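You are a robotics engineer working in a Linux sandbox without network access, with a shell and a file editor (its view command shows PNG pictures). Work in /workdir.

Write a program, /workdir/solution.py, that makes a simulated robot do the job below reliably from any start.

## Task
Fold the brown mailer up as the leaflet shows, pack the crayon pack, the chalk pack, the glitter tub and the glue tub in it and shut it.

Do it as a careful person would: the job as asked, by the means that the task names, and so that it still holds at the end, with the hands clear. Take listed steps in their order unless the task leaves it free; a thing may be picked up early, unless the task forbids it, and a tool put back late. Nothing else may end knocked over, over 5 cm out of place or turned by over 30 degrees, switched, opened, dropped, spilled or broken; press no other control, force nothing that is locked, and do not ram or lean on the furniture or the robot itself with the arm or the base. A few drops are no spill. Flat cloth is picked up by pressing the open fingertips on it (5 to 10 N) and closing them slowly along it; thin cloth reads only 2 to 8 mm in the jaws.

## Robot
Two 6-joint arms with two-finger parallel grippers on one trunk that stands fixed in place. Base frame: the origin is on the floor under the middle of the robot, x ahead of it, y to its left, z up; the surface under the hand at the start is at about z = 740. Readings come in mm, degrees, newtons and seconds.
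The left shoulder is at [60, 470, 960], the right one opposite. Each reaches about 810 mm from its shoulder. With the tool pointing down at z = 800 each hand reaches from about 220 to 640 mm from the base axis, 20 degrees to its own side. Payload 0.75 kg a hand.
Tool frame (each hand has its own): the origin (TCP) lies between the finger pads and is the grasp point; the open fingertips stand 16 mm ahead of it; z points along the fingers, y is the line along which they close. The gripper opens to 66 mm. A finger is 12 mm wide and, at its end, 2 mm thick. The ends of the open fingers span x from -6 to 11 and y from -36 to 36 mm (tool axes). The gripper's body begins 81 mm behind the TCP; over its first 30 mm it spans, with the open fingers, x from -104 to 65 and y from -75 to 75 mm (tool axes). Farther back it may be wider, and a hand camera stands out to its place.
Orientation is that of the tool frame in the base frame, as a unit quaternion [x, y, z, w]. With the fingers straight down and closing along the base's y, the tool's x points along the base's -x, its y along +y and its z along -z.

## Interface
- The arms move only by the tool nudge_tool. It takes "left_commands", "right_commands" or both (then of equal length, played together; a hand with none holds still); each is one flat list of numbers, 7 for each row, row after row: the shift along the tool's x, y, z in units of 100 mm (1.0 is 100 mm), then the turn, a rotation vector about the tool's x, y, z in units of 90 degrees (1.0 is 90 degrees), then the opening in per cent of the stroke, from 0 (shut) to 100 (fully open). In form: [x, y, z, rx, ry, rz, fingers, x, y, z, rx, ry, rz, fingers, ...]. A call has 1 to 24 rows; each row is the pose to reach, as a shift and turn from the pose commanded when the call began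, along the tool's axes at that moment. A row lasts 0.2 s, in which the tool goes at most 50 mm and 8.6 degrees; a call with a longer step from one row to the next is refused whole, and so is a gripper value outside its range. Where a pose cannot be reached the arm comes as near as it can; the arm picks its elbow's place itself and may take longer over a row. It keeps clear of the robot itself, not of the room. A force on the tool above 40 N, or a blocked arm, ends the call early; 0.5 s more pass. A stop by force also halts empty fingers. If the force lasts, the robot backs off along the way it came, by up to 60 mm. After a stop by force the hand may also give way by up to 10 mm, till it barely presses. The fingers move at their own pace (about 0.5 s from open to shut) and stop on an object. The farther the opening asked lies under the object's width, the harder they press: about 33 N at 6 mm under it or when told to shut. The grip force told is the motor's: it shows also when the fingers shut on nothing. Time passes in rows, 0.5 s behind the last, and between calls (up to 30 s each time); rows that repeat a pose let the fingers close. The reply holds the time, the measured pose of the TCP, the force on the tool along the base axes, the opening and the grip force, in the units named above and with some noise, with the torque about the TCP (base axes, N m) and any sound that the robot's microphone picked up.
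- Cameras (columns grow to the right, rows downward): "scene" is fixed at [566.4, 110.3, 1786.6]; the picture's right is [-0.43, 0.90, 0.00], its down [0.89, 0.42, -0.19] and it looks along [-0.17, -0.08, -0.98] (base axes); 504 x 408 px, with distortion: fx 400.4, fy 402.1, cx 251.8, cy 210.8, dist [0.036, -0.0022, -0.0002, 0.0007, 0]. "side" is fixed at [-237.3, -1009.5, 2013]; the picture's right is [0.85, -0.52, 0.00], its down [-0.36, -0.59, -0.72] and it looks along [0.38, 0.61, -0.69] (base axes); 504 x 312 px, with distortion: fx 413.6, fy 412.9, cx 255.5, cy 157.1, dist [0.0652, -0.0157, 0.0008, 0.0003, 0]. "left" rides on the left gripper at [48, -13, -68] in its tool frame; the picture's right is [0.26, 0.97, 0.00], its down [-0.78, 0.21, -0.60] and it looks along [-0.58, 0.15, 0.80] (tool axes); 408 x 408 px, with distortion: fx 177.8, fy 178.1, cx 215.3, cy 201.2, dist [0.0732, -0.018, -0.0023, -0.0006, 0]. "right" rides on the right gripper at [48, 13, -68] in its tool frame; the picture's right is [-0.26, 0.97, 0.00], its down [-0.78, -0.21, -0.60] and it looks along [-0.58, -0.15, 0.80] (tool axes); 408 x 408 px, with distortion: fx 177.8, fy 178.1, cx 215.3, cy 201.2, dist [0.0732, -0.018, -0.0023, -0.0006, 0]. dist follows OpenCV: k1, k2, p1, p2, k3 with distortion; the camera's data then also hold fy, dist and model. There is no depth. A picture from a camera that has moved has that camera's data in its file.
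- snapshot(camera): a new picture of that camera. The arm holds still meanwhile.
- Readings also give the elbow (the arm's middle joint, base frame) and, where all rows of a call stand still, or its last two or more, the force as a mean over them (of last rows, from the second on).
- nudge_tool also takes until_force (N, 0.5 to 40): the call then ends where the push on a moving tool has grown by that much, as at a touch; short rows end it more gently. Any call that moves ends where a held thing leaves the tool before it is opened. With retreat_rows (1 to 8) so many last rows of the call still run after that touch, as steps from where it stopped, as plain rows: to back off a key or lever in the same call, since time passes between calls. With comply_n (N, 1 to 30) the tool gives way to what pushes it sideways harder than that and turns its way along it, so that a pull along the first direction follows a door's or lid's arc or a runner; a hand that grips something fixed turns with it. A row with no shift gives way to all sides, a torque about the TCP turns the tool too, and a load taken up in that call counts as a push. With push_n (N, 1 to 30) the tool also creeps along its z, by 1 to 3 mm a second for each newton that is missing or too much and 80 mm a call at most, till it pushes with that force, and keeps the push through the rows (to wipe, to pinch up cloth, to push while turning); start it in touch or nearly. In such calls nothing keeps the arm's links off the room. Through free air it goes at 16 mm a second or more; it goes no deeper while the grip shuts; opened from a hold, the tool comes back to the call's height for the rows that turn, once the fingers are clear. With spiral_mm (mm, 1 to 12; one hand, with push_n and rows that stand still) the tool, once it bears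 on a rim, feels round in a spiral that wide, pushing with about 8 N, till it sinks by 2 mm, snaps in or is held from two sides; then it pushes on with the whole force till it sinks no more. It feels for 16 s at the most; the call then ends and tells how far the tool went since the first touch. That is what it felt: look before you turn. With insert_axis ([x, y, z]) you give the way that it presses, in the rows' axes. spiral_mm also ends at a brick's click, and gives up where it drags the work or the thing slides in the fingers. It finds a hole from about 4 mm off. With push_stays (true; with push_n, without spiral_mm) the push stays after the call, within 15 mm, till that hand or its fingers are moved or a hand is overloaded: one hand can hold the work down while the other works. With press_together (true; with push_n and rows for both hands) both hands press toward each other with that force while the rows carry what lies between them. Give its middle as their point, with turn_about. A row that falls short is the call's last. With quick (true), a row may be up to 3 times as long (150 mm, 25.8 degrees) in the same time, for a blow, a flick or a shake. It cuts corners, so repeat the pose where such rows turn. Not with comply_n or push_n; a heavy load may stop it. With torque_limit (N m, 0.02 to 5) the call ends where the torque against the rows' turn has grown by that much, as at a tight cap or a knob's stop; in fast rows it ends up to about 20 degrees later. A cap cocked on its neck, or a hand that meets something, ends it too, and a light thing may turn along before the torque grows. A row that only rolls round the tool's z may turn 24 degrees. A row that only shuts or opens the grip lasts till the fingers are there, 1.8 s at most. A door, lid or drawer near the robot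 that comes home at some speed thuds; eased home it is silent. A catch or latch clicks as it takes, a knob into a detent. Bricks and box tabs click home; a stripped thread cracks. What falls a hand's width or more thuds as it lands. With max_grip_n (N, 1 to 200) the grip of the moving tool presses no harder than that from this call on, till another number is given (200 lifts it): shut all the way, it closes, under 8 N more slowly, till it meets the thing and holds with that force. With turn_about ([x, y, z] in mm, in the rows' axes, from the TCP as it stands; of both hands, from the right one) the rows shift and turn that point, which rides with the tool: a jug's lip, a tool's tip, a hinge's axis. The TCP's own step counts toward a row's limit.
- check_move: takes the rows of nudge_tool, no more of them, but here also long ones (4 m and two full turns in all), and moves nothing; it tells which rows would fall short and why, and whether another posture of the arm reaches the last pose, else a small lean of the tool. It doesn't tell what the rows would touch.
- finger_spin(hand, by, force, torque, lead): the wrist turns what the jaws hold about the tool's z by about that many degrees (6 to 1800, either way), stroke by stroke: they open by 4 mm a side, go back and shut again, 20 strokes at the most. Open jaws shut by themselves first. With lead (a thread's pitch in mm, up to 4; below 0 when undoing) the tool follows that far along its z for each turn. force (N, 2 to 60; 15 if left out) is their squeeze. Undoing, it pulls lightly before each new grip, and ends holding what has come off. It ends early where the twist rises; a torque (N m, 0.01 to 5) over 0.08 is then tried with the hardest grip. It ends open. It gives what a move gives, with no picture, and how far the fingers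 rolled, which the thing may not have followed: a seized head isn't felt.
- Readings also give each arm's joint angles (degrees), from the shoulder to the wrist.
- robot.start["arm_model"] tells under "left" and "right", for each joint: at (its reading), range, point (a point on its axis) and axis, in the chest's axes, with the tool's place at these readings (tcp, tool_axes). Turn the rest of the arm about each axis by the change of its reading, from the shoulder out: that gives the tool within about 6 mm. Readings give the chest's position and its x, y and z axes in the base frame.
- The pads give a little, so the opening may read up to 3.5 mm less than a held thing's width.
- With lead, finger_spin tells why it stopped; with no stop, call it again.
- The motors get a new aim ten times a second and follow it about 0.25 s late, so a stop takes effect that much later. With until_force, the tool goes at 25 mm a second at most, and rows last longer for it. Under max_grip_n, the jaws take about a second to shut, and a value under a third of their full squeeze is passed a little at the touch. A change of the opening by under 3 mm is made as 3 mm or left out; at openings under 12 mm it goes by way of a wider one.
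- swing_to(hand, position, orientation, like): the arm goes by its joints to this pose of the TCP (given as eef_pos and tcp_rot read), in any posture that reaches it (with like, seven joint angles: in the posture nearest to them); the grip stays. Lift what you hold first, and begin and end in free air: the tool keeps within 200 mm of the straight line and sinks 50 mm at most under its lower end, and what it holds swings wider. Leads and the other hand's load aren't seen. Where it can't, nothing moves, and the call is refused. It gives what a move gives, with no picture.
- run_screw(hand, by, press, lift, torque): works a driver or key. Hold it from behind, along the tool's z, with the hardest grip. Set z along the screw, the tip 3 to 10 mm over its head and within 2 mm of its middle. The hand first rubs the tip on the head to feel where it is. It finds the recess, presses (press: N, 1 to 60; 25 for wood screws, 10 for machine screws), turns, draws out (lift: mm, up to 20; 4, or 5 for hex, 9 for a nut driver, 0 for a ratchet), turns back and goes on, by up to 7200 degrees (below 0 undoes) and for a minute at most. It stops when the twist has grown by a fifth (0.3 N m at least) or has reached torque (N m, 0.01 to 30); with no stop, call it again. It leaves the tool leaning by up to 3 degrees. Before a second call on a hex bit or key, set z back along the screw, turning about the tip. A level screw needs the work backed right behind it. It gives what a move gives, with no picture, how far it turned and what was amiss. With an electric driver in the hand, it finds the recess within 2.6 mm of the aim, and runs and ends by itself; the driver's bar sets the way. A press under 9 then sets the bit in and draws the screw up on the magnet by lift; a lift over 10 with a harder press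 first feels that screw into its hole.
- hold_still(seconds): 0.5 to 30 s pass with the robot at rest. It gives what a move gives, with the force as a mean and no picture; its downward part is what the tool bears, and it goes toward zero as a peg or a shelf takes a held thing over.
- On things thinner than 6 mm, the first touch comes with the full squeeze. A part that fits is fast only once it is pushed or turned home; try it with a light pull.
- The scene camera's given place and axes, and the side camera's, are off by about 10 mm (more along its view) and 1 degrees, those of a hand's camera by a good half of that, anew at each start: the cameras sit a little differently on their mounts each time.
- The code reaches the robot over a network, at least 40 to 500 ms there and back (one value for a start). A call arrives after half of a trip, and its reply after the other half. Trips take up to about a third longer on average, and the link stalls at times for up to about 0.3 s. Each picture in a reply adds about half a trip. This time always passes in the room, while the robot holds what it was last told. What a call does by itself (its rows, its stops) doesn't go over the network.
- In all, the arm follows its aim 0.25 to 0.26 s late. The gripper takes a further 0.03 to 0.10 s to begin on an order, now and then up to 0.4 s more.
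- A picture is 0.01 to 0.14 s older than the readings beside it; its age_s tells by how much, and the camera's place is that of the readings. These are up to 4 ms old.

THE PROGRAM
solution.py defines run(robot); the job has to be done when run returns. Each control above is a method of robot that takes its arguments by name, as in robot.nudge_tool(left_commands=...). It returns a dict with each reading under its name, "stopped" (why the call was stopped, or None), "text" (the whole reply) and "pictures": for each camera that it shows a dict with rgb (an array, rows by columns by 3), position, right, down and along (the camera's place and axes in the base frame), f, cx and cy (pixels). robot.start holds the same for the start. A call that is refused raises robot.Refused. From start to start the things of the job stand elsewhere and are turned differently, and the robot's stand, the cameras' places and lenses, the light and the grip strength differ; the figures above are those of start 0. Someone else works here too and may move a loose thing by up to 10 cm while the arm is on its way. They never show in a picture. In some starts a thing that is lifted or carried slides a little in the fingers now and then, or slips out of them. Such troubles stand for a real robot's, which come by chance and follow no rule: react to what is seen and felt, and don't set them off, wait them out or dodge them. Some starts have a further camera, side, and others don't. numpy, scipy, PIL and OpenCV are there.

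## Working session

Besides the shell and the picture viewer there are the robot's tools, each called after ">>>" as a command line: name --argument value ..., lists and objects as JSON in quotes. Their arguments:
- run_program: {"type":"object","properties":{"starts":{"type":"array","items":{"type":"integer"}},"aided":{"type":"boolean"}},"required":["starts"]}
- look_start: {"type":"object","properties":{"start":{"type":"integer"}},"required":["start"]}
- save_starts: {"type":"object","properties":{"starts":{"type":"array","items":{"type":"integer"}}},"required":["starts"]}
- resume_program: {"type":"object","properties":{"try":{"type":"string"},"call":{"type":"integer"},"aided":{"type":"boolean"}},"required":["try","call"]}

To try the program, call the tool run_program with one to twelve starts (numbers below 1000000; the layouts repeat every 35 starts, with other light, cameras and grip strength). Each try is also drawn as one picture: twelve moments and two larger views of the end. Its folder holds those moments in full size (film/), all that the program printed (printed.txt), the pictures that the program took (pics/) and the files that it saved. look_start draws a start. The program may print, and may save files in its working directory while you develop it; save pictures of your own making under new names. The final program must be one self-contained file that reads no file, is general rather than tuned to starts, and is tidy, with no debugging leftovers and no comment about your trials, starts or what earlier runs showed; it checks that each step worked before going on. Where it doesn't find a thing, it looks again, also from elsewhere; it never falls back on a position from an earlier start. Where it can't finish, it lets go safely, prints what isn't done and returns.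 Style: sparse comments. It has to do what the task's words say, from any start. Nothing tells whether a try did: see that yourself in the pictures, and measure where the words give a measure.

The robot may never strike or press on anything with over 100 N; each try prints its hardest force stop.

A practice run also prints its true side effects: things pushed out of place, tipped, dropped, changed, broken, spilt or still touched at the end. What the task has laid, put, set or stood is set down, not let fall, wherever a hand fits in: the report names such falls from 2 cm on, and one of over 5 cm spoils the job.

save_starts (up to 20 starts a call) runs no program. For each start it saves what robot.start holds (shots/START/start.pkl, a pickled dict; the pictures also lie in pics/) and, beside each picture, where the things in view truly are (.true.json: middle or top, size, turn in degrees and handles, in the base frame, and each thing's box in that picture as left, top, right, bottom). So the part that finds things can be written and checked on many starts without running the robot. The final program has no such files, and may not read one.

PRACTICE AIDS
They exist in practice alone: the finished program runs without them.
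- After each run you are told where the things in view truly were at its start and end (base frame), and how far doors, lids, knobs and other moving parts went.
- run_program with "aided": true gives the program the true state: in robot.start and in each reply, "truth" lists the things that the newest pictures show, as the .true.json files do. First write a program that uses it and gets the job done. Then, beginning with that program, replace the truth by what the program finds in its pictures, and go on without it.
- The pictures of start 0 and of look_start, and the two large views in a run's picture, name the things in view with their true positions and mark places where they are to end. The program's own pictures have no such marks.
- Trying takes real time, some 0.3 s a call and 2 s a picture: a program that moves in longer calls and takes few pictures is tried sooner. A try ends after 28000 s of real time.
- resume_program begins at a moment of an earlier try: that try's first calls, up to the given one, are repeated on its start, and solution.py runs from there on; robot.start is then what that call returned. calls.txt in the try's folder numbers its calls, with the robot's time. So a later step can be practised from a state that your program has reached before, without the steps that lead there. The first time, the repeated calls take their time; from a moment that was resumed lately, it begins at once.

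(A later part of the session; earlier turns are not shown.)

```bash
cd /workdir && cat src/see.py src/goods.py
```

```text
# ---------------------------------------------------------------- the mailer's shape

def mirrored(half):
    return half + [(-u, v) for u, v in half[::-1]]


def cut_panels():
    """name: (parent, a point on the crease, the flat panel's way out from it, convex outline)"""
    tuck = [(86.3, 244.3), (86.3, 279), (81, 292.5), (67, 298.7)]
    panels = {
        "floor": (None, (0, 61.5), (0, -1), mirrored([(103.3, -62.5), (103.3, 62.5)])),
        "front": ("floor", (0, -61.5), (0, -1), mirrored([(100, -124), (100, -61.5)])),
        "back": ("floor", (0, 61.5), (0, 1), mirrored([(100, 61.5), (100, 124.6)])),
        "lid": ("back", (0, 124.6), (0, 1), mirrored([(92, 124.6), (92, 244.3)])),
        "tuck": ("lid", (0, 244.3), (0, 1), mirrored(tuck)),
    }
    ear = [(100, 65), (155.5, 65), (155.5, 106), (131, 119.7), (100, 122)]
    wing = [(92, 126.5), (103, 130), (115, 136.5), (133, 158), (144.3, 178), (144.3, 217.3), (92, 235.3)]
    for s in (1, -1):
        for name, parent, u, outline in (
                ("outer", "floor", 103.3, [(103.3, -62.7), (166.3, -62.7), (166.3, 62.7), (103.3, 62.7)]),
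                ("top", ("outer", s), 166.3, [(166.3, -58.5), (173.1, -58.4), (173.1, 58.4), (166.3, 58.5)]),
                ("inner", ("top", s), 173.1, [(173.1, -58.4), (232.3, -55.8), (232.3, 55.8), (173.1, 58.4)]),
                ("front ear", "front", 100, [(a, -b) for a, b in ear[::-1]]),
                ("back ear", "back", 100, ear),
                ("wing", "lid", 92, wing)):
            panels[name, s] = parent, (s * u, 0), (s, 0), [(s * a, b) for a, b in outline[::s]]
    return panels


PANELS = cut_panels()
NAMES = list(PANELS)
HALF_THICK = 1.5


def panel_sides(outline):
    a = np.array(outline, float)
    along = np.roll(a, -1, 0) - a
    length = np.linalg.norm(along, axis=1)
    along /= length[:, None]
    return a, along, np.column_stack([along[:, 1], -along[:, 0]]), length


SIDES = [panel_sides(PANELS[name][3]) for name in NAMES]


def edge_samples(spacing=6):
    """Rows of panel, u, v, outward u, outward v, and whether the edge is a slot's."""
    rows = []
    for index, (name, sides) in enumerate(zip(NAMES, SIDES)):
        for corner, along, out, length in zip(*sides):
            n = int((length - 3) / spacing)
            for t in (np.arange(n) + 0.5) / max(n, 1) * (length - 3) + 1.5:
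                u, v = corner + along * t
                notch = name == "front" and abs(u) < 13 and v < -120
                tab = abs(u) > 232 and 20 < abs(v) < 46
                if not notch and not tab:
                    rows.append((index, u, v, *out, 0))
    rows += [(0, s * u, t * v, s * d, 0, 1) for s in (1, -1) for t in (1, -1)
             for u, d in ((92.7, 1), (97.3, -1)) for v in (24, 30, 36, 42)]
    return np.array(rows)


SAMPLES = edge_samples()
RINGS = [np.vstack([c + np.outer(np.arange(0, n, 20), a) for c, a, _, n in zip(*sides)]) for sides in SIDES]


class Mailer:
    def __init__(self, x, y, yaw, angles=None, z=TABLE):
        self.x, self.y, self.yaw, self.z = x, y, yaw, z
        self.angles = dict(angles or dict.fromkeys(NAMES, 0.0))
        self.axes = rot(UP, yaw)
        self.u, self.v = self.axes[:, 0], self.axes[:, 1]

    def __call__(self, u, v, w=0.0):
        return np.array([self.x, self.y, self.z]) + self.axes @ [u, v, w]

    def local(self, point):
        return (np.asarray(point) - self(0, 0)) @ self.axes

    def moved(self, dx=0, dy=0, turn=0, dz=0):
        return Mailer(self.x + dx, self.y + dy, self.yaw + turn, self.angles, self.z + dz)

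    def bent(self, angles):
        return Mailer(self.x, self.y, self.yaw, {**self.angles, **angles}, self.z)

    def frames(self):
        """For each panel, the turn and shift from the flat blank's (u, v, 0) to the room."""
        out = {None: (self.axes, self(0, 0, HALF_THICK))}
        for name, (parent, (u, v), (du, dv), _) in PANELS.items():
            axes, origin = out[parent]
            fold, pivot = spin(np.array([dv, -du, 0]) * self.angles[name]), np.array([u, v, 0.0])
            out[name] = axes @ fold, origin + axes @ (pivot - fold @ pivot)
        return np.array([out[n][0] for n in NAMES]), np.array([out[n][1] for n in NAMES])

    def point(self, name, u, v, w=0.0):
        axes, origins = self.frames()
        return origins[NAMES.index(name)] + axes[NAMES.index(name)] @ [u, v, w]

    def rings(self):
        return [origin + ring @ axes.T[:2] for axes, origin, ring in zip(*self.frames(), RINGS)]

    def label(self, eye):
        """The corners of the lid's printed label, if it faces the eye."""
        axes, origin = (part[NAMES.index("lid")] for part in self.frames())
        corners = origin + np.array(mirrored([(74, 138), (74, 231)])) @ axes.T[:2]
        return [corners] if (eye - origin) @ axes[:, 2] < 0 else []

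    def apart(self, other):
        """How far the floor's corners lie from the other one's."""
        return max(np.linalg.norm((self(u, v) - other(u, v))[:2]) for u, v in PANELS["floor"][3])

    def distance(self, points):
        return self.gaps(points).min()

    def gaps(self, points):
        """How near each point comes to the card."""
        nearest = np.inf
        for axes, origin, (corner, _, normal, _) in zip(*self.frames(), SIDES):
            local = (points - origin) @ axes
            beside = np.maximum((local[:, :2] @ normal.T - (corner * normal).sum(1)).max(1), 0)
            nearest = np.minimum(nearest, np.hypot(beside, local[:, 2]))
        return nearest - HALF_THICK

    def hits(self, eye, points):
        """How far along each ray (1 at its point) each panel is met; inf where it is missed."""
        out = []
        for axes, origin, (corner, _, normal, _) in zip(*self.frames(), SIDES):
            start, ray = (eye - origin) @ axes, (points - eye) @ axes
            t = -start[2] / np.where(np.abs(ray[:, 2]) < 1e-6, 1e-6, ray[:, 2])
            spot = start[:2] + t[:, None] * ray[:, :2]
            inside = (spot @ normal.T - (corner * normal).sum(1) < 0.5).all(1)
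            out.append(np.where(inside & (t > 0), t, np.inf))
        return np.array(out).T


# ---------------------------------------------------------------- pictures

def sample(image, pixels):
    return map_coordinates(image, [pixels[..., 1], pixels[..., 0]], order=1, mode="nearest")


def dot(a, b):
    return (a * b).sum(-1)


class View:
    def __init__(self, picture, arm=None, white=None):
        self.picture, self.arm, self.rgb = picture, arm, picture["rgb"]
        self.given = np.array(picture["position"]), np.column_stack([picture[k] for k in ("right", "down", "along")])
        if arm:
            self.q, self.tool = arm.q.copy(), arm.reading
        smooth = cv2.GaussianBlur(self.rgb.astype(np.float32), (0, 0), 0.7)
        self.warmth = np.log((smooth[..., 0] + 8) / (smooth[..., 2] + 8))
        self.green = np.log((smooth[..., 1] + 8) / (smooth[..., 2] + 8)) - self.warmth / 2
        self.light = smooth.mean(2)
        self.pose = self.given
        self.white = white or self.table_colour()
        warm = np.clip((self.warmth - self.white[0] - 0.27) / 0.12, -1, 1)
        self.card_or_table = (warm * (self.light > np.where(warm > 0, 0.1, 0.6) * self.white[1])).astype(np.float32)
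        self.card = cv2.resize(self.card_or_table, None, fx=0.5, fy=0.5, interpolation=cv2.INTER_AREA)

    def table_colour(self):
        bright = self.light > 0.6 * np.percentile(self.light, 90)
        counts, edges = np.histogram(self.warmth[bright], 24, (-0.35, 0.25))
        warmth = edges[np.convolve(counts, [1, 2, 1], "same").argmax()]
        return warmth, np.median(self.light[bright & (np.abs(self.warmth - warmth) < 0.05)])

    def placed(self, mount, cal=None):
        """The camera's true pose, for an error of its mount and a calibration of its arm."""
        p, axes = self.given
        if not self.arm:
            return p + mount[:3], spin(mount[3:]) @ axes
        tool = self.tool[1]
        return self.arm.correct(self.q, p + tool @ mount[:3], spin(tool @ mount[3:]) @ axes, cal)

    def project(self, points, pose=None):
        p, axes = pose or self.pose
        local = (points - p) @ axes
        depth = np.maximum(local[..., 2], 1e-3)
        x, y = np.clip(local[..., 0] / depth, -2, 2), np.clip(local[..., 1] / depth, -2, 2)
        c = self.picture
        k1, k2, p1, p2 = c.get("dist", np.zeros(4))[:4]
        r2 = np.minimum(x * x + y * y, 3.5)
        k = 1 + k1 * r2 + k2 * r2 * r2
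        return np.stack([c["f"] * (x * k + 2 * p1 * x * y + p2 * (r2 + 2 * x * x)) + c["cx"],
                         c.get("fy", c["f"]) * (y * k + 2 * p2 * x * y + p1 * (r2 + 2 * y * y)) + c["cy"]], -1)

    def holds(self, pixels, border=3):
        return ((pixels > border) & (pixels < np.array(self.rgb.shape[1::-1]) - 1 - border)).all(-1)

    def from_above(self, image, corner, size, scale, height):
        """An image resampled on a level plane; rows run along x and columns along y."""
        x, y = np.meshgrid(*(c + scale * np.arange(n) for c, n in zip(corner, size)), indexing="ij")
        pixels = self.project(np.stack([x, y, np.full_like(x, height)], -1)).astype(np.float32)
        return cv2.remap(image, pixels[..., 0], pixels[..., 1], cv2.INTER_LINEAR)

    def silhouette(self, mailer):
        """The mailer's shape in this view, at half the picture's size."""
        mask = np.zeros(self.card.shape, np.uint8)
        for ring in mailer.rings():
            cv2.fillPoly(mask, [np.round(self.project(ring) * 4 - 2).astype(np.int32)], 1, shift=3)
        return mask

    def leave_out(self, points):
        """Take no account of the part of the picture that these points span."""
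        if np.all((points - self.pose[0]) @ self.pose[1][:, 2] > 15):
            cv2.fillConvexPoly(self.card, cv2.convexHull(np.int32(self.project(points) / 2)), 0)

    def agreement(self, mailer):
        """The share of card and bare table, in and around the mailer's shape, that is where it should be."""
        mask = self.silhouette(mailer)
        around = cv2.dilate(mask, np.ones((9, 9))) - cv2.dilate(mask, np.ones((3, 3)))
        signed = self.card * (cv2.erode(mask, np.ones((3, 3))) - around.astype(np.float32))
        return signed[signed > 0].sum() / (np.abs(signed).sum() + 5)


def peaks(strength, offsets, floor):
    """For each row, the place of the highest peak to a fraction of a step, and whether it counts."""
    rows, best = np.arange(len(strength)), strength.argmax(1)
    top = strength[rows, best]
    near = (best[:, None] + np.arange(-3, 4)).clip(0, len(offsets) - 1)
    weight = np.maximum(strength[rows[:, None], near] - 0.5 * top[:, None], 0) + 1e-9
    return dot(weight, offsets[near]) / weight.sum(1), (top > floor) & (best > 0) & (best < len(offsets) - 1)


def image_normals(view, pose, points, tangents):
    pixels = view.project(points, pose)
    along = view.project(points + 0.2 * tangents, pose) - pixels
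    return pixels, along[:, ::-1] * [-1, 1] / (np.linalg.norm(along, axis=1, keepdims=True) + 1e-9)


class Outline:
    """The card's edges against the table or the room, as found near where a view should show them."""

    def __init__(self, view, mailer, reach):
        eye = view.pose[0]
        index = SAMPLES[:, 0].astype(int)
        axes, origins = (a[index] for a in mailer.frames())
        local = np.column_stack([SAMPLES[:, 1:3], np.zeros(len(index))])
        middle = origins + np.einsum("nij,nj->ni", axes, local)
        out, face = np.einsum("nij,nj->ni", axes[:, :, :2], SAMPLES[:, 3:5]), axes[:, :, 2]
        tangent, distance = np.cross(face, out), np.linalg.norm(middle - eye, axis=1)
        across = np.cross(tangent, middle - eye)
        across *= (np.sign(dot(across, out)) / np.linalg.norm(across, axis=1))[:, None]
        local[:, 2] = np.where(dot(across, face) > 0, 1, -1) * np.where(dot(face, eye - middle) * dot(across, face) > 0, 1.5, 0.8)
        points = middle + face * local[:, 2:]
        pixels, normals = image_normals(view, view.pose, points, tangent)
        normals *= np.sign(dot(normals, view.project(points + across) - pixels))[:, None]
        beside = mailer.hits(eye, points + across * (0.8 + 2.5 * distance / view.picture["f"])[:, None])
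        slot = SAMPLES[:, 5] > 0
        beside[slot, 0] = np.inf
        self.expected = (np.isinf(beside).all(1) & view.holds(pixels) & (dot(across, out) > 0.12)
                         & ~(slot & (distance > 2 * view.picture["f"])))
        offsets = np.arange(-reach - 3, reach + 3.1, 0.5)
        line = pixels[self.expected, None] + normals[self.expected, None] * offsets[:, None]
        warmth, light = sample(view.warmth, line), sample(view.light, line)
        clear = (light[:, 12:] > np.maximum(0.7 * light[:, :-12], 40)) & (warmth[:, :-12] - warmth[:, 12:] > 0.16)
        strength = (warmth[:, 4:-8] - warmth[:, 8:-4]) * cv2.dilate(clear.astype(np.uint8), np.ones((1, 5)))
        found, good = peaks(strength * (1 - 0.3 * (offsets[6:-6] / reach) ** 2), offsets[6:-6], 0.08)
        keep = np.flatnonzero(self.expected)[good]
        self.view, self.index, self.local, self.normals = view, index[keep], local[keep], normals[keep]
        self.pixels = pixels[keep] + self.normals * found[good, None]

    def misfit(self, frames, pose):
        points = frames[1][self.index] + np.einsum("nij,nj->ni", frames[0][self.index], self.local)
        return dot(self.view.project(points, pose) - self.pixels, self.normals)


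def adjust(misfit, x, spread, scale, rounds=3, noise=0.7):
    """Robust least squares with a prior about zero. Returns the parameters and their deviations."""
    for _ in range(rounds):
        error = misfit(x)
        slope = np.column_stack([(misfit(x + 0.02 * e) - error) / 0.02 for e in np.eye(len(x))])
        weight = 1 / (1 + (error / scale) ** 2) / noise ** 2
        normal = slope.T @ (slope * weight[:, None]) + np.diag(spread ** -2.0)
        x = x - np.linalg.solve(normal, slope.T @ (weight * error) + x / spread ** 2)
    return x, np.sqrt(np.diag(np.linalg.inv(normal)))


def match_flat(view, image, outlines, height, yaws, middle, reach, scale=4.0, band=5, depth=0, inner=0.4):
    """The best (x, y, yaw) of a level shape in an image that is 1 on it and -1 beside it, and how well it agrees.

    The sides that show below a shape with a depth count neither way; inner is what its middle counts.
    """
    skirt = (view.pose[0][:2] - middle[:2]) * depth / (view.pose[0][2] - height + depth)
    half = int((max(np.linalg.norm(outline, axis=1).max() for outline in outlines) + np.abs(skirt).max()) / scale) + band + 2
    steps = half + int(reach / scale)
    corner = np.array(middle[:2]) - steps * scale
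    seen, ring = view.from_above(image, corner, (2 * steps + 1,) * 2, scale, height), np.ones((2 * band + 1,) * 2)
    best = -np.inf, None
    for yaw in yaws:
        top, whole = np.zeros((2, 2 * half + 1, 2 * half + 1), np.uint8)
        for outline in outlines:
            spots = outline @ rot(UP, yaw)[:2, :2].T
            for mask, points in ((top, spots), (whole, np.vstack([spots, spots + skirt]))):
                cv2.fillConvexPoly(mask, cv2.convexHull(np.int32((points[:, ::-1] / scale + half) * 16)), 1, shift=4)
        on, beside = top + cv2.erode(top, ring) * (inner - 1.0), cv2.dilate(whole, ring) - whole
        score = cv2.matchTemplate(seen, np.float32(on / on.sum() - beside / beside.sum()), cv2.TM_CCORR) / 2
        i, j = np.unravel_index(score.argmax(), score.shape)
        if score[i, j] > best[0]:
            best = score[i, j], (*(corner + scale * (np.array([i, j]) + half)), yaw)
    return best[::-1]


def match_blank(view, yaws, middle, reach):
    place, score = match_flat(view, view.card_or_table, [sides[0] for sides in SIDES], TABLE + 3, yaws, middle, reach)
    return Mailer(*place), score


def finger_edges(width):
    """Points and directions along the fingers' outlines, in the tool frame."""
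    points, tangents = [], []
    for a, b, n in (((16.5, 17.9, -20), (9.7, 3.2, 13.8), 14), ((7.5, 0.05, 16.3), (1, 0.05, 15.8), 5),
                    ((-1.66, 0.34, 12.95), (-23, 6.3, -45), 16)):
        points.append(np.linspace(a, b, n) + [0, width / 2, 0])
        tangents.append(np.tile(unit(np.subtract(b, a)), (n, 1)))
    points, tangents = np.vstack(points), np.vstack(tangents)
    return np.vstack([points, points * [1, -1, 1]]), np.vstack([tangents, tangents * [-1, 1, -1]])


def find_mount(views, width):
    """How a hand camera sits on its gripper, from the open fingers in its pictures."""
    view, light = views[0], np.mean([v.light for v in views], 0)
    (p, axes), (eye, look) = view.tool, view.given
    pose = lambda m: (axes.T @ (eye - p) + m[:3], spin(m[3:]) @ axes.T @ look)
    points, tangents = finger_edges(width)
    normals = image_normals(view, pose(np.zeros(6)), points, tangents)[1]
    shifts = np.stack(np.meshgrid(*[np.arange(-20, 20.1, 2)] * 3), -1).reshape(-1, 1, 3)
    pixels = view.project(points - shifts, pose(np.zeros(6)))
    contrast = np.clip(sample(light, pixels + 3 * normals) - sample(light, pixels - 3 * normals), -50, 50)
    inside = view.holds(pixels)
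    mount = np.r_[shifts[(dot(contrast, inside) / (inside.sum(1) + 15)).argmax(), 0], 0, 0, 0]
    for reach in (10, 6, 3):
        pixels, normals = image_normals(view, pose(mount), points, tangents)
        offsets = np.arange(-reach - 1, reach + 1.1, 0.5)
        profile = sample(light, pixels[:, None] + normals[:, None] * offsets[:, None])
        found, good = peaks(profile[:, 4:] - profile[:, :-4], offsets[2:-2], 12)
        good &= view.holds(pixels)
        misfit = lambda m: (dot(view.project(points, pose(m)) - pixels, normals) - found)[good]
        mount = adjust(misfit, mount, np.array([7, 7, 7, 0.5, 0.5, 0.5]), reach / 4, noise=0.4)[0]
    if (np.abs(misfit(mount)) < 1).sum() < 35:
        raise Failed("a hand camera does not show its fingers")
    return mount


ARM_SPREAD = np.array([1, 1, 1, 2.5, 2.5, 3.5, 4, 4, 2, 0.4, 0.4, 0.1])
SCENE_SPREAD = np.array([10, 10, 15, 1, 1, 1.0])


def calibrate(arms, scene, views, blank):
    """Fit both arms' errors, the scene camera's and the blank's place to pictures of the flat blank."""
    for arm in arms:
        arm.mount = find_mount([v for v in views if v.arm is arm], arm.width)
    mounts = {arm: arm.mount for arm in arms}
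    spread = np.r_[40, 40, 5, SCENE_SPREAD, np.tile(np.r_[ARM_SPREAD, 0.3, 0.3, 0.3, 0.3, 0.3, 0.3], 2)]
    part = {arm: slice(9 + 18 * i, 27 + 18 * i) for i, arm in enumerate(arms)}

    def placed(view, x):
        if not view.arm:
            return view.placed(x[3:9])
        return view.placed(mounts[view.arm] + x[part[view.arm]][12:], x[part[view.arm]][:12])

    def misfit(x):
        frames = blank.moved(*x[:3]).frames()
        return np.concatenate([o.misfit(frames, placed(o.view, x)) for o in outlines])

    x, outlines = np.zeros(len(spread)), []
    for view in [scene] + views:
        view.pose = placed(view, x)
        outlines.append(lock_on(view, blank.moved(*x[:3])))
        x = adjust(misfit, x, spread, 6 if len(outlines) < 7 else 3, rounds=2)[0]
    for reach in (5, 3):
        for view in [scene] + views:
            view.pose = placed(view, x)
        outlines = [Outline(view, blank.moved(*x[:3]), reach) for view in [scene] + views]
        x = adjust(misfit, x, spread, 0.7)[0]
    frames = blank.moved(*x[:3]).frames()
    for arm in arms:
        agree = [(np.abs(o.misfit(frames, placed(o.view, x))) < 1).sum() for o in outlines if o.view.arm is arm]
        if sum(n > 40 for n in agree) < 3:
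            raise Failed(f"the {arm.name} hand's pictures do not agree on the blank")
        arm.cal, arm.mount = x[part[arm]][:12], mounts[arm] + x[part[arm]][12:]
    return x[3:9], blank.moved(*x[:3])


def lock_on(view, blank):
    """The flat blank's edges in a view whose pose is only roughly known."""
    found = match_blank(view, blank.yaw + np.arange(-9, 10, 3), blank(0, 0), 60)[0]
    back = blank.axes @ found.axes.T
    p, axes = blank(0, 0) + back @ (view.pose[0] - found(0, 0)), back @ view.pose[1]
    pose = lambda m: (p + m[:3], spin(m[3:]) @ axes)
    m, frames = np.zeros(6), blank.frames()
    for reach in (10, 7, 5, 3):
        view.pose = pose(m)
        outline = Outline(view, blank, reach)
        m = adjust(lambda m: outline.misfit(frames, pose(m)), m, np.array([10, 10, 10, 2.5, 2.5, 2.5]), reach / 4)[0]
    return outline


def search_place(view, mailer):
    """The mailer's place in the view from above, wherever it has been moved nearby."""
    scale, half, steps = 4.0, 100, 140
    middle = mailer(0, 0)[:2]
    seen = view.from_above(view.card_or_table, middle - steps * scale, (2 * steps + 1,) * 2, scale, TABLE)
    best = -np.inf, mailer
    for turn in range(-48, 49, 4):
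        mask = cv2.resize(view.silhouette(mailer.moved(turn=turn)), None, fx=2, fy=2).astype(np.float32)
        shape = view.from_above(mask, middle - half * scale, (2 * half + 1,) * 2, scale, TABLE)
        score = cv2.matchTemplate(seen, shape, cv2.TM_CCORR)
        i, j = np.unravel_index(score.argmax(), score.shape)
        if score[i, j] - abs(turn) / 4 > best[0]:
            best = score[i, j] - abs(turn) / 4, mailer.moved((i + half - steps) * scale, (j + half - steps) * scale, turn)
    return best[1]


def match_shape(views, mailer, hinges):
    """Move and bend the model till it covers the most card and the least table; hinges maps creases to their ranges."""
    score = lambda m: sum((v.card * v.silhouette(m)).sum() * (1 if v.arm else 8) for v in views)
    best = score(mailer)
    for step in (8, 3):
        for name, (low, high) in hinges.items():
            angles = np.arange(low, high + 1, 7) if step == 8 else mailer.angles[name] + np.array([-3, 3])
            now = mailer.angles[name]
            value, angle = max((score(mailer.bent({name: a})) - abs(a - now) / 2, a) for a in angles)
            if value > best + 10:
                mailer = mailer.bent({name: angle})
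                best = score(mailer)
        for _ in range(6):
            moves = [mailer.moved(*(s * step * d)) for d in np.diag([1, 1, 0.4]) for s in (1, -1)]
            values = [score(m) for m in moves]
            if max(values) < best + 10:
                break
            best, mailer = max(values), moves[np.argmax(values)]
    return mailer


def match_edges(views, mailer, worked):
    """Fit the model to its outline. What the first view's arm is off by there goes into the model."""
    edge_on = ("lid", "tuck") if abs(mailer.angles["lid"]) < 15 else ()
    hinges = [name for name, angle in mailer.angles.items() if name in worked or angle not in (0, 90) and name not in edge_on]
    n, poses = 4 + len(hinges), [view.pose for view in views]
    model = lambda x: mailer.moved(*x[:4]).bent({name: mailer.angles[name] + d for name, d in zip(hinges, x[4:])})
    spread = [8, 8, 3, 1.5 if views[0].arm else 0.1] + [10 if name in worked else 4 for name in hinges]
    for view in views:
        spread += [0.1 if view is views[0] else 2.5] * 3 + ([0.5, 0.5, 0.3] if view.arm else [0.1] * 3)
    centres = [eye + 100 * axes[:, 2] if view.arm else mailer(0, 0) for view, (eye, axes) in zip(views, poses)]

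    def placed(i, x):
        shift, turn = x[n + 6 * i:][:3], spin(x[n + 6 * i:][3:6])
        return centres[i] + shift + turn @ (poses[i][0] - centres[i]), turn @ poses[i][1]

    def misfit(x):
        frames = model(x).frames()
        return np.concatenate([outline.misfit(frames, placed(i, x)) for i, outline in enumerate(outlines)])

    x = np.zeros(len(spread))
    for reach in (10, 6, 3):
        for i, view in enumerate(views):
            view.pose = placed(i, x)
        outlines = [Outline(view, model(x), reach if view.arm else min(reach, 4)) for view in views]
        x, deviation = adjust(misfit, x, np.array(spread), reach / 4)
    for view, pose in zip(views, poses):
        view.pose = pose
    x[4:n] *= deviation[4:n] < [4 if name in worked else 1.2 for name in hinges]
    return model(x)


# ---------------------------------------------------------------- the tray and the goods

def oblong(width, length):
    return np.array(mirrored([(width / 2, -length / 2), (width / 2, length / 2)]))


class Thing:
    """An upright prism; yaw is the heading of its outline's first axis and z the height of its foot."""

    def __init__(self, outline, height, x, y, yaw, z=TABLE):
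        self.outline, self.height, self.x, self.y, self.yaw, self.z = outline, height, x, y, yaw, z
        self.axes, self.foot = rot(UP, yaw), np.array([x, y, z], float)
        self.width, self.round = np.ptp(outline[:, 0]), len(outline) > 4

    def at(self, x, y, z, yaw):
        return Thing(self.outline, self.height, x, y, yaw, z)

    def corners(self, grown=1.0):
        ring = self.foot + grown * self.outline @ self.axes.T[:2]
        return np.vstack([ring, ring + self.height * UP])

    def distance(self, points):
        local, (corner, _, normal, _) = (np.atleast_2d(points) - self.foot) @ self.axes, panel_sides(self.outline)
        beside = (local[:, :2] @ normal.T - dot(corner, normal)).max(1)
        return np.maximum(beside, local[:, 2] - self.height).min()


def find_tray(view):
    cool = np.clip((view.white[0] - view.warmth - 0.11) / 0.06, -1, 1) * (view.light > 0.3 * view.white[1])
    match = lambda *where: match_flat(view, cool.astype(np.float32), [oblong(180, 220)], TABLE + 12, *where)
    (x, y, yaw), _ = match(range(0, 180, 6), (420, -150), 400)
    place, score = match(np.arange(-4, 5) + yaw, (x, y), 12, 2.0)
    if score < 0.25:
        raise Failed("the tray is not to be seen")
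    return Thing(oblong(180, 220), 13, *place)


PACK = Thing(oblong(44, 82), 18, 0, 0, 0)
TUB = Thing(np.array([(19 * cos(a), 19 * sin(a)) for a in range(0, 360, 15)]), 25, 0, 0, 0)
GOODS = {"crayon pack": PACK, "chalk pack": PACK, "glitter tub": TUB, "glue tub": TUB}


def colour_map(view, name, on_card):
    """1 where a view has this thing's colour, -1 where it has another and 0 where it shows the robot's black."""
    warmth, green, lit = view.warmth - view.white[0], view.green, view.light > 0.3 * view.white[1]
    if name == "crayon pack":
        likeness = np.minimum((warmth - 0.7) / 0.2, (green - 0.24) / 0.08)
    elif name == "chalk pack":
        likeness = np.minimum((-warmth - 0.24) / 0.12, (green - 0.14) / 0.06)
    elif name == "glitter tub":
        likeness = (-green - 0.28) / 0.12
    else:
        around = cv2.medianBlur(np.uint8(np.where(lit | (warmth > 0.25), view.light, view.white[1])), 151 if view.arm else 41)
        around = 0.45 * view.white[1] if on_card else around
        likeness = np.minimum((view.light / (around + 1.0) - 1.07) / 0.04, (0.13 - np.hypot(warmth, green)) / 0.04)
    return np.float32(np.clip(likeness, -1, 1) * (lit | (np.abs(warmth) > 0.3)))


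def find_good(view, name, near, reach, on_card=False):
    """The thing as a view shows it within reach of where it is expected, or None."""
    image, (x, y, yaw) = colour_map(view, name, on_card), (near.x, near.y, near.yaw)
    for turns, reach, scale, band in ((range(-90, 90, 10), reach, 2.0, 3), (range(-7, 8), 6, 1.0, 5)):
        (x, y, yaw), score = match_flat(view, image, [near.outline], near.z + near.height, yaw + np.array([0] if near.round else turns),
                                        np.array([x, y]), reach, scale, band, near.height, 0.1)
    found = near.at(x, y, near.z, yaw)
    rim = np.vstack([found.corners(size)[len(near.outline):] for size in (0.6, 0.7, 0.8)])
    return found if score > (0.52 if near.round else 0.28) and (sample(image, view.project(rim)) > 0).mean() > 0.3 else None
```

```bash
cd /workdir && cat runs/094_start3/log.txt | cut -c1-190 | grep -v TXT | head -130
```

```text
35 survey (391 211 -72) d -1 2 0.7 z-0.0  | 1.00
CKPT finding the mailer | call 36 t 81 real 66
39 carry (391 211 -72) d -0 -1 0.8 z-0.5  | 1.00 1.00
51 bring (361 297 -17) d 2 0 -0.3 z-0.3  | 1.00 1.00
54 prise (361 297 -17) d 1 1 -0.3 z0.6  | 1.00 1.00
63 prise (362 298 -18) d 0 0 0.5 z0.9 fw=19  | 1.00 1.00
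66 take_flap (362 298 -18) d -1 -0 0.5 z1.1  | 1.00 1.00
82 fold_front (358 293 -17) d -0 2 -0.2 z0.5 fw=80  | 1.00 1.00
CKPT the front wall | call 83 t 177 real 202
86 prise (358 293 -17) d -1 3 -0.1 z1.3  | 1.00 1.00
97 prise (358 284 -16) d -1 3 -0.3 z1.3 tf=18  | 1.00 1.00
100 take_flap (358 284 -16) d 0 3 -0.3 z1.1  | 1.00 1.00
112 lift_tuck (328 241 -89) d 1 -1 0.6 z1.5 tf=62  | 1.00 1.00
CKPT raising the tuck flap | call 113 t 232 real 263
116 prise (328 241 -89) d -1 3 0.6 z-0.7  | 1.00 1.00
127 prise (331 240 -88) d -2 3 0.5 z-0.2 liw=16  | 1.00 1.00
131 pin (331 240 -88) d -3 2 0.4 z0.3  | 1.00 1.00
138 fold_back (331 240 -88) d 1 -1 0.4 z1.5  | 1.00 1.00
150 fold_back (328 238 -87) d -1 1 -0.2 z1.4 bw=73 l=7 tf=13  | 0.99 1.00
CKPT the back wall | call 151 t 313 real 363
154 take_front (328 238 -87) d -3 2 -0.1 z1.3  | 1.00 1.00
162 bring (384 213 83) d -0 0 0.0 z1.9  | 1.00 1.00
165 pin (384 213 83) d -2 1 0.1 z-0.1  | 1.00 1.00
173 prise (384 213 83) d -0 3 0.2 z-0.4  | 1.00 0.99
181 prise (384 213 83) d 0 3 0.2 z0.1 riw=15  | 1.00 1.00
CKPT raising the right inner wall | call 182 t 370 real 445
185 push_ear (384 213 83) d 1 4 0.1 z-1.0  | 1.00 1.00
CKPT the right front ear | call 188 t 382 real 464
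192 push_ear (384 213 83) d -1 3 0.3 z-0.3  | 1.00 1.00
CKPT the right back ear | call 195 t 398 real 487
199 take_flap (384 213 83) d 0 3 0.1 z-1.5 rfe=67+3  | 1.00 1.00
CKPT the right outer wall | call 213 t 434 real 540
216 take_front (383 213 83) d 0 2 0.9 z1.3 fw=70 row=35+11  | 1.00 0.99
223 prop (381 214 84) d -2 2 0.0 z2.9 fw=92+3 bw=64 row=-0+4 rbe=66+4  | 0.98 0.99
232 roll_side (381 214 84) d -2 3 -0.3 z0.4 row=10 rwt=39 lbe=4-4  | 1.00 0.98
  STOP 238 stopped in row 14 (left hand): the held thing left the tool; the commanded pose is now the measured one
  STOP 241 stopped in row 8 (left hand): the held thing left the tool; the commanded pose is now the measured one
CKPT rolling the right wall | call 248 t 512 real 690
251 press_side (383 213 84) d -1 2 -0.3 z-0.7 row=90 rwt=80 riw=100 rfe=90  | 1.00 0.99
CKPT pressing home the right wall | call 258 t 527 real 717
261 swivel (383 213 84) d -2 5 0.1 z4.6 bw=88 rwt=89 rbe=90  | 0.99 0.96
269 squeeze (383 213 84) d -2 5 -0.5 z0.8 rlw=59  | 0.99 0.98
CKPT the right wing | call 273 t 563 real 795
279 take_front (384 213 84) d 1 1 1.1 z0.4 fw=88 l=5 riw=91 rlw=93  | 1.00 0.99
287 bring (390 199 -88) d -0 1 0.8 z0.6  | 1.00 1.00
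291 saddle (390 199 -88) d -2 4 0.8 z-0.2  | 0.97 1.00
296 lean_lid (390 199 -88) d -2 2 0.6 z0.8  | 0.99 1.00
CKPT leaning the lid back | call 298 t 618 real 867
301 squeeze (391 199 -87) d -0 3 -0.1 z-0.4  | 1.00 1.00
CKPT the left front ear | call 305 t 635 real 897
308 squeeze (392 198 -88) d 1 2 -0.0 z-1.3 lbe=1  | 1.00 1.00
CKPT the left back ear | call 312 t 650 real 927
315 take_flap (394 197 -89) d 1 0 0.0 z0.7 rwt=93-3 riw=88  | 1.00 1.00
CKPT the left outer wall | call 327 t 681 real 991
330 roll_side (393 197 -89) d 1 -0 0.4 z2.5 low=38 lwt=39  | 0.99 1.00
  STOP 334 stopped in row 14 (left hand): the held thing left the tool; the commanded pose is now the measured one
CKPT rolling the left wall | call 341 t 716 real 1065
344 press_side (395 195 -89) d 1 3 0.2 z-0.0 low=90 lwt=82 liw=97+3 lfe=90  | 0.99 0.99
CKPT pressing home the left wall | call 350 t 729 real 1091
354 swivel (395 195 -89) d 1 6 0.1 z2.3  | 0.98 1.00
CKPT the tuck flap | call 360 t 754 real 1140
364 swivel (396 194 -90) d 2 1 -0.3 z-0.5 l=-24  | 0.95 1.00
373 squeeze (395 194 -90) d 1 3 0.4 z0.5 lbe=90 llw=55  | 0.97 1.00
CKPT the left wing | call 377 t 798 real 1225
383 seek (395 194 -90) d 1 2 0.3 z0.0 tf=66 lwt=90 liw=89 llw=93  | 1.00
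  find crayo s (451 -248 -50) d 0 5 -4 2 
  find chalk s (406 -185 -57) d 1 2 -4 0 
  find glitt s (533 -191 0) d 1 4 -4 0 
  find glue  s (488 -129 0) d 2 1 -4 0 
  find crayo r (451 -248 127) d 0 5 0 -1 
  find crayo l (291 -5 90) d 1 1 0 -1 
406 transfer (395 194 -90) d 1 2 0.3 z-0.2  | 1.00 1.00
  find crayo l (394 238 -91) d -4 -1 -5 -1 
  find crayo l (399 242 -90) d -2 0 -0 0 
CKPT packing the crayon pack | call 411 t 879 real 1306
415 seek (395 196 -90) d -0 2 -0.1 z0.0  | 1.00
  find chalk s (405 -183 -57) d 0 4 0 0 
  find glitt s (531 -189 0) d -1 6 0 0 
  find glue  s (486 -127 0) d 0 3 0 0 
  find chalk r (405 -183 123) d 0 4 0 0 
  find chalk l (290 -6 270) d 1 1 0 1 
438 transfer (395 196 -90) d -2 1 -0.3 z0.2  | 0.61 1.00
  find chalk l (397 184 -90) d -3 -1 -4 -0 
  find chalk l (400 196 -90) d -0 1 0 1 
CKPT packing the chalk pack | call 443 t 948 real 1381
447 seek (395 198 -90) d 0 2 -0.0 z0.0  | 1.00
  find glitt s (531 -189 0) d -1 6 0 0 
  find glue  s (487 -127 0) d 1 3 0 0 
  find glitt r (532 -190 90) d 0 5 0 0 
  find glitt l (294 -5 330) d 1 0 0 0 
471 transfer (395 198 -90) d 1 1 -0.5 z1.1  | 1.00 1.00
  find glitt l (419 152 -91) d -1 1 2 0 
CKPT packing the glitter tub | call 476 t 1019 real 1454
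480 seek (395 198 -90) d 0 2 0.0 z0.0  | 1.00
  find glue  s (486 -126 0) d 0 4 0 0 
  find glue  r (486 -125 90) d 0 5 0 0 
  find glue  l (291 -6 270) d 1 0 0 0 
501 transfer (395 198 -90) d 1 1 -0.3 z0.4  | 0.99 1.00
  find glue  l (376 153 -90) d -1 2 1 0 
CKPT packing the glue tub | call 507 t 1089 real 1521
511 shut (395 198 -90) d 3 1 0.4 z-0.1  | 1.00 0.99
522 shut (397 199 -89) d -1 0 0.2 z-1.6 bw=91 l=91-4 tf=89  | 1.00 0.99
CKPT shutting the lid | call 523 t 1119 real 1572
```

```bash
cd /workdir; cat ed.py; ls start0 start0/pics
```

```text
def sub(path, old, new, count=1):
    s = open('/workdir/src/' + path).read()
    assert s.count(old) == count, (path, s.count(old), old[:60])
    open('/workdir/src/' + path, 'w').write(s.replace(old, new))
def swap(path, head, new):
    """replace the top-level or method definition starting with head"""
    s = open('/workdir/src/' + path).read(); import re
    assert s.count(head) == 1, (path, s.count(head), head)
    a = s.index(head); ind = len(head) - len(head.lstrip(' '))
    m = re.search(r'\n\n+(?= {0,%d}\S)' % ind, s[a:])
    b = a + m.start() if m else len(s.rstrip('\n'))
    open('/workdir/src/' + path, 'w').write(s[:a] + new.strip('\n') + s[b:])
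start0:
pics

start0/pics:
000_left.json
000_left.png
000_right.json
000_right.png
000_scene.json
000_scene.png
000_side.json
000_side.png
```

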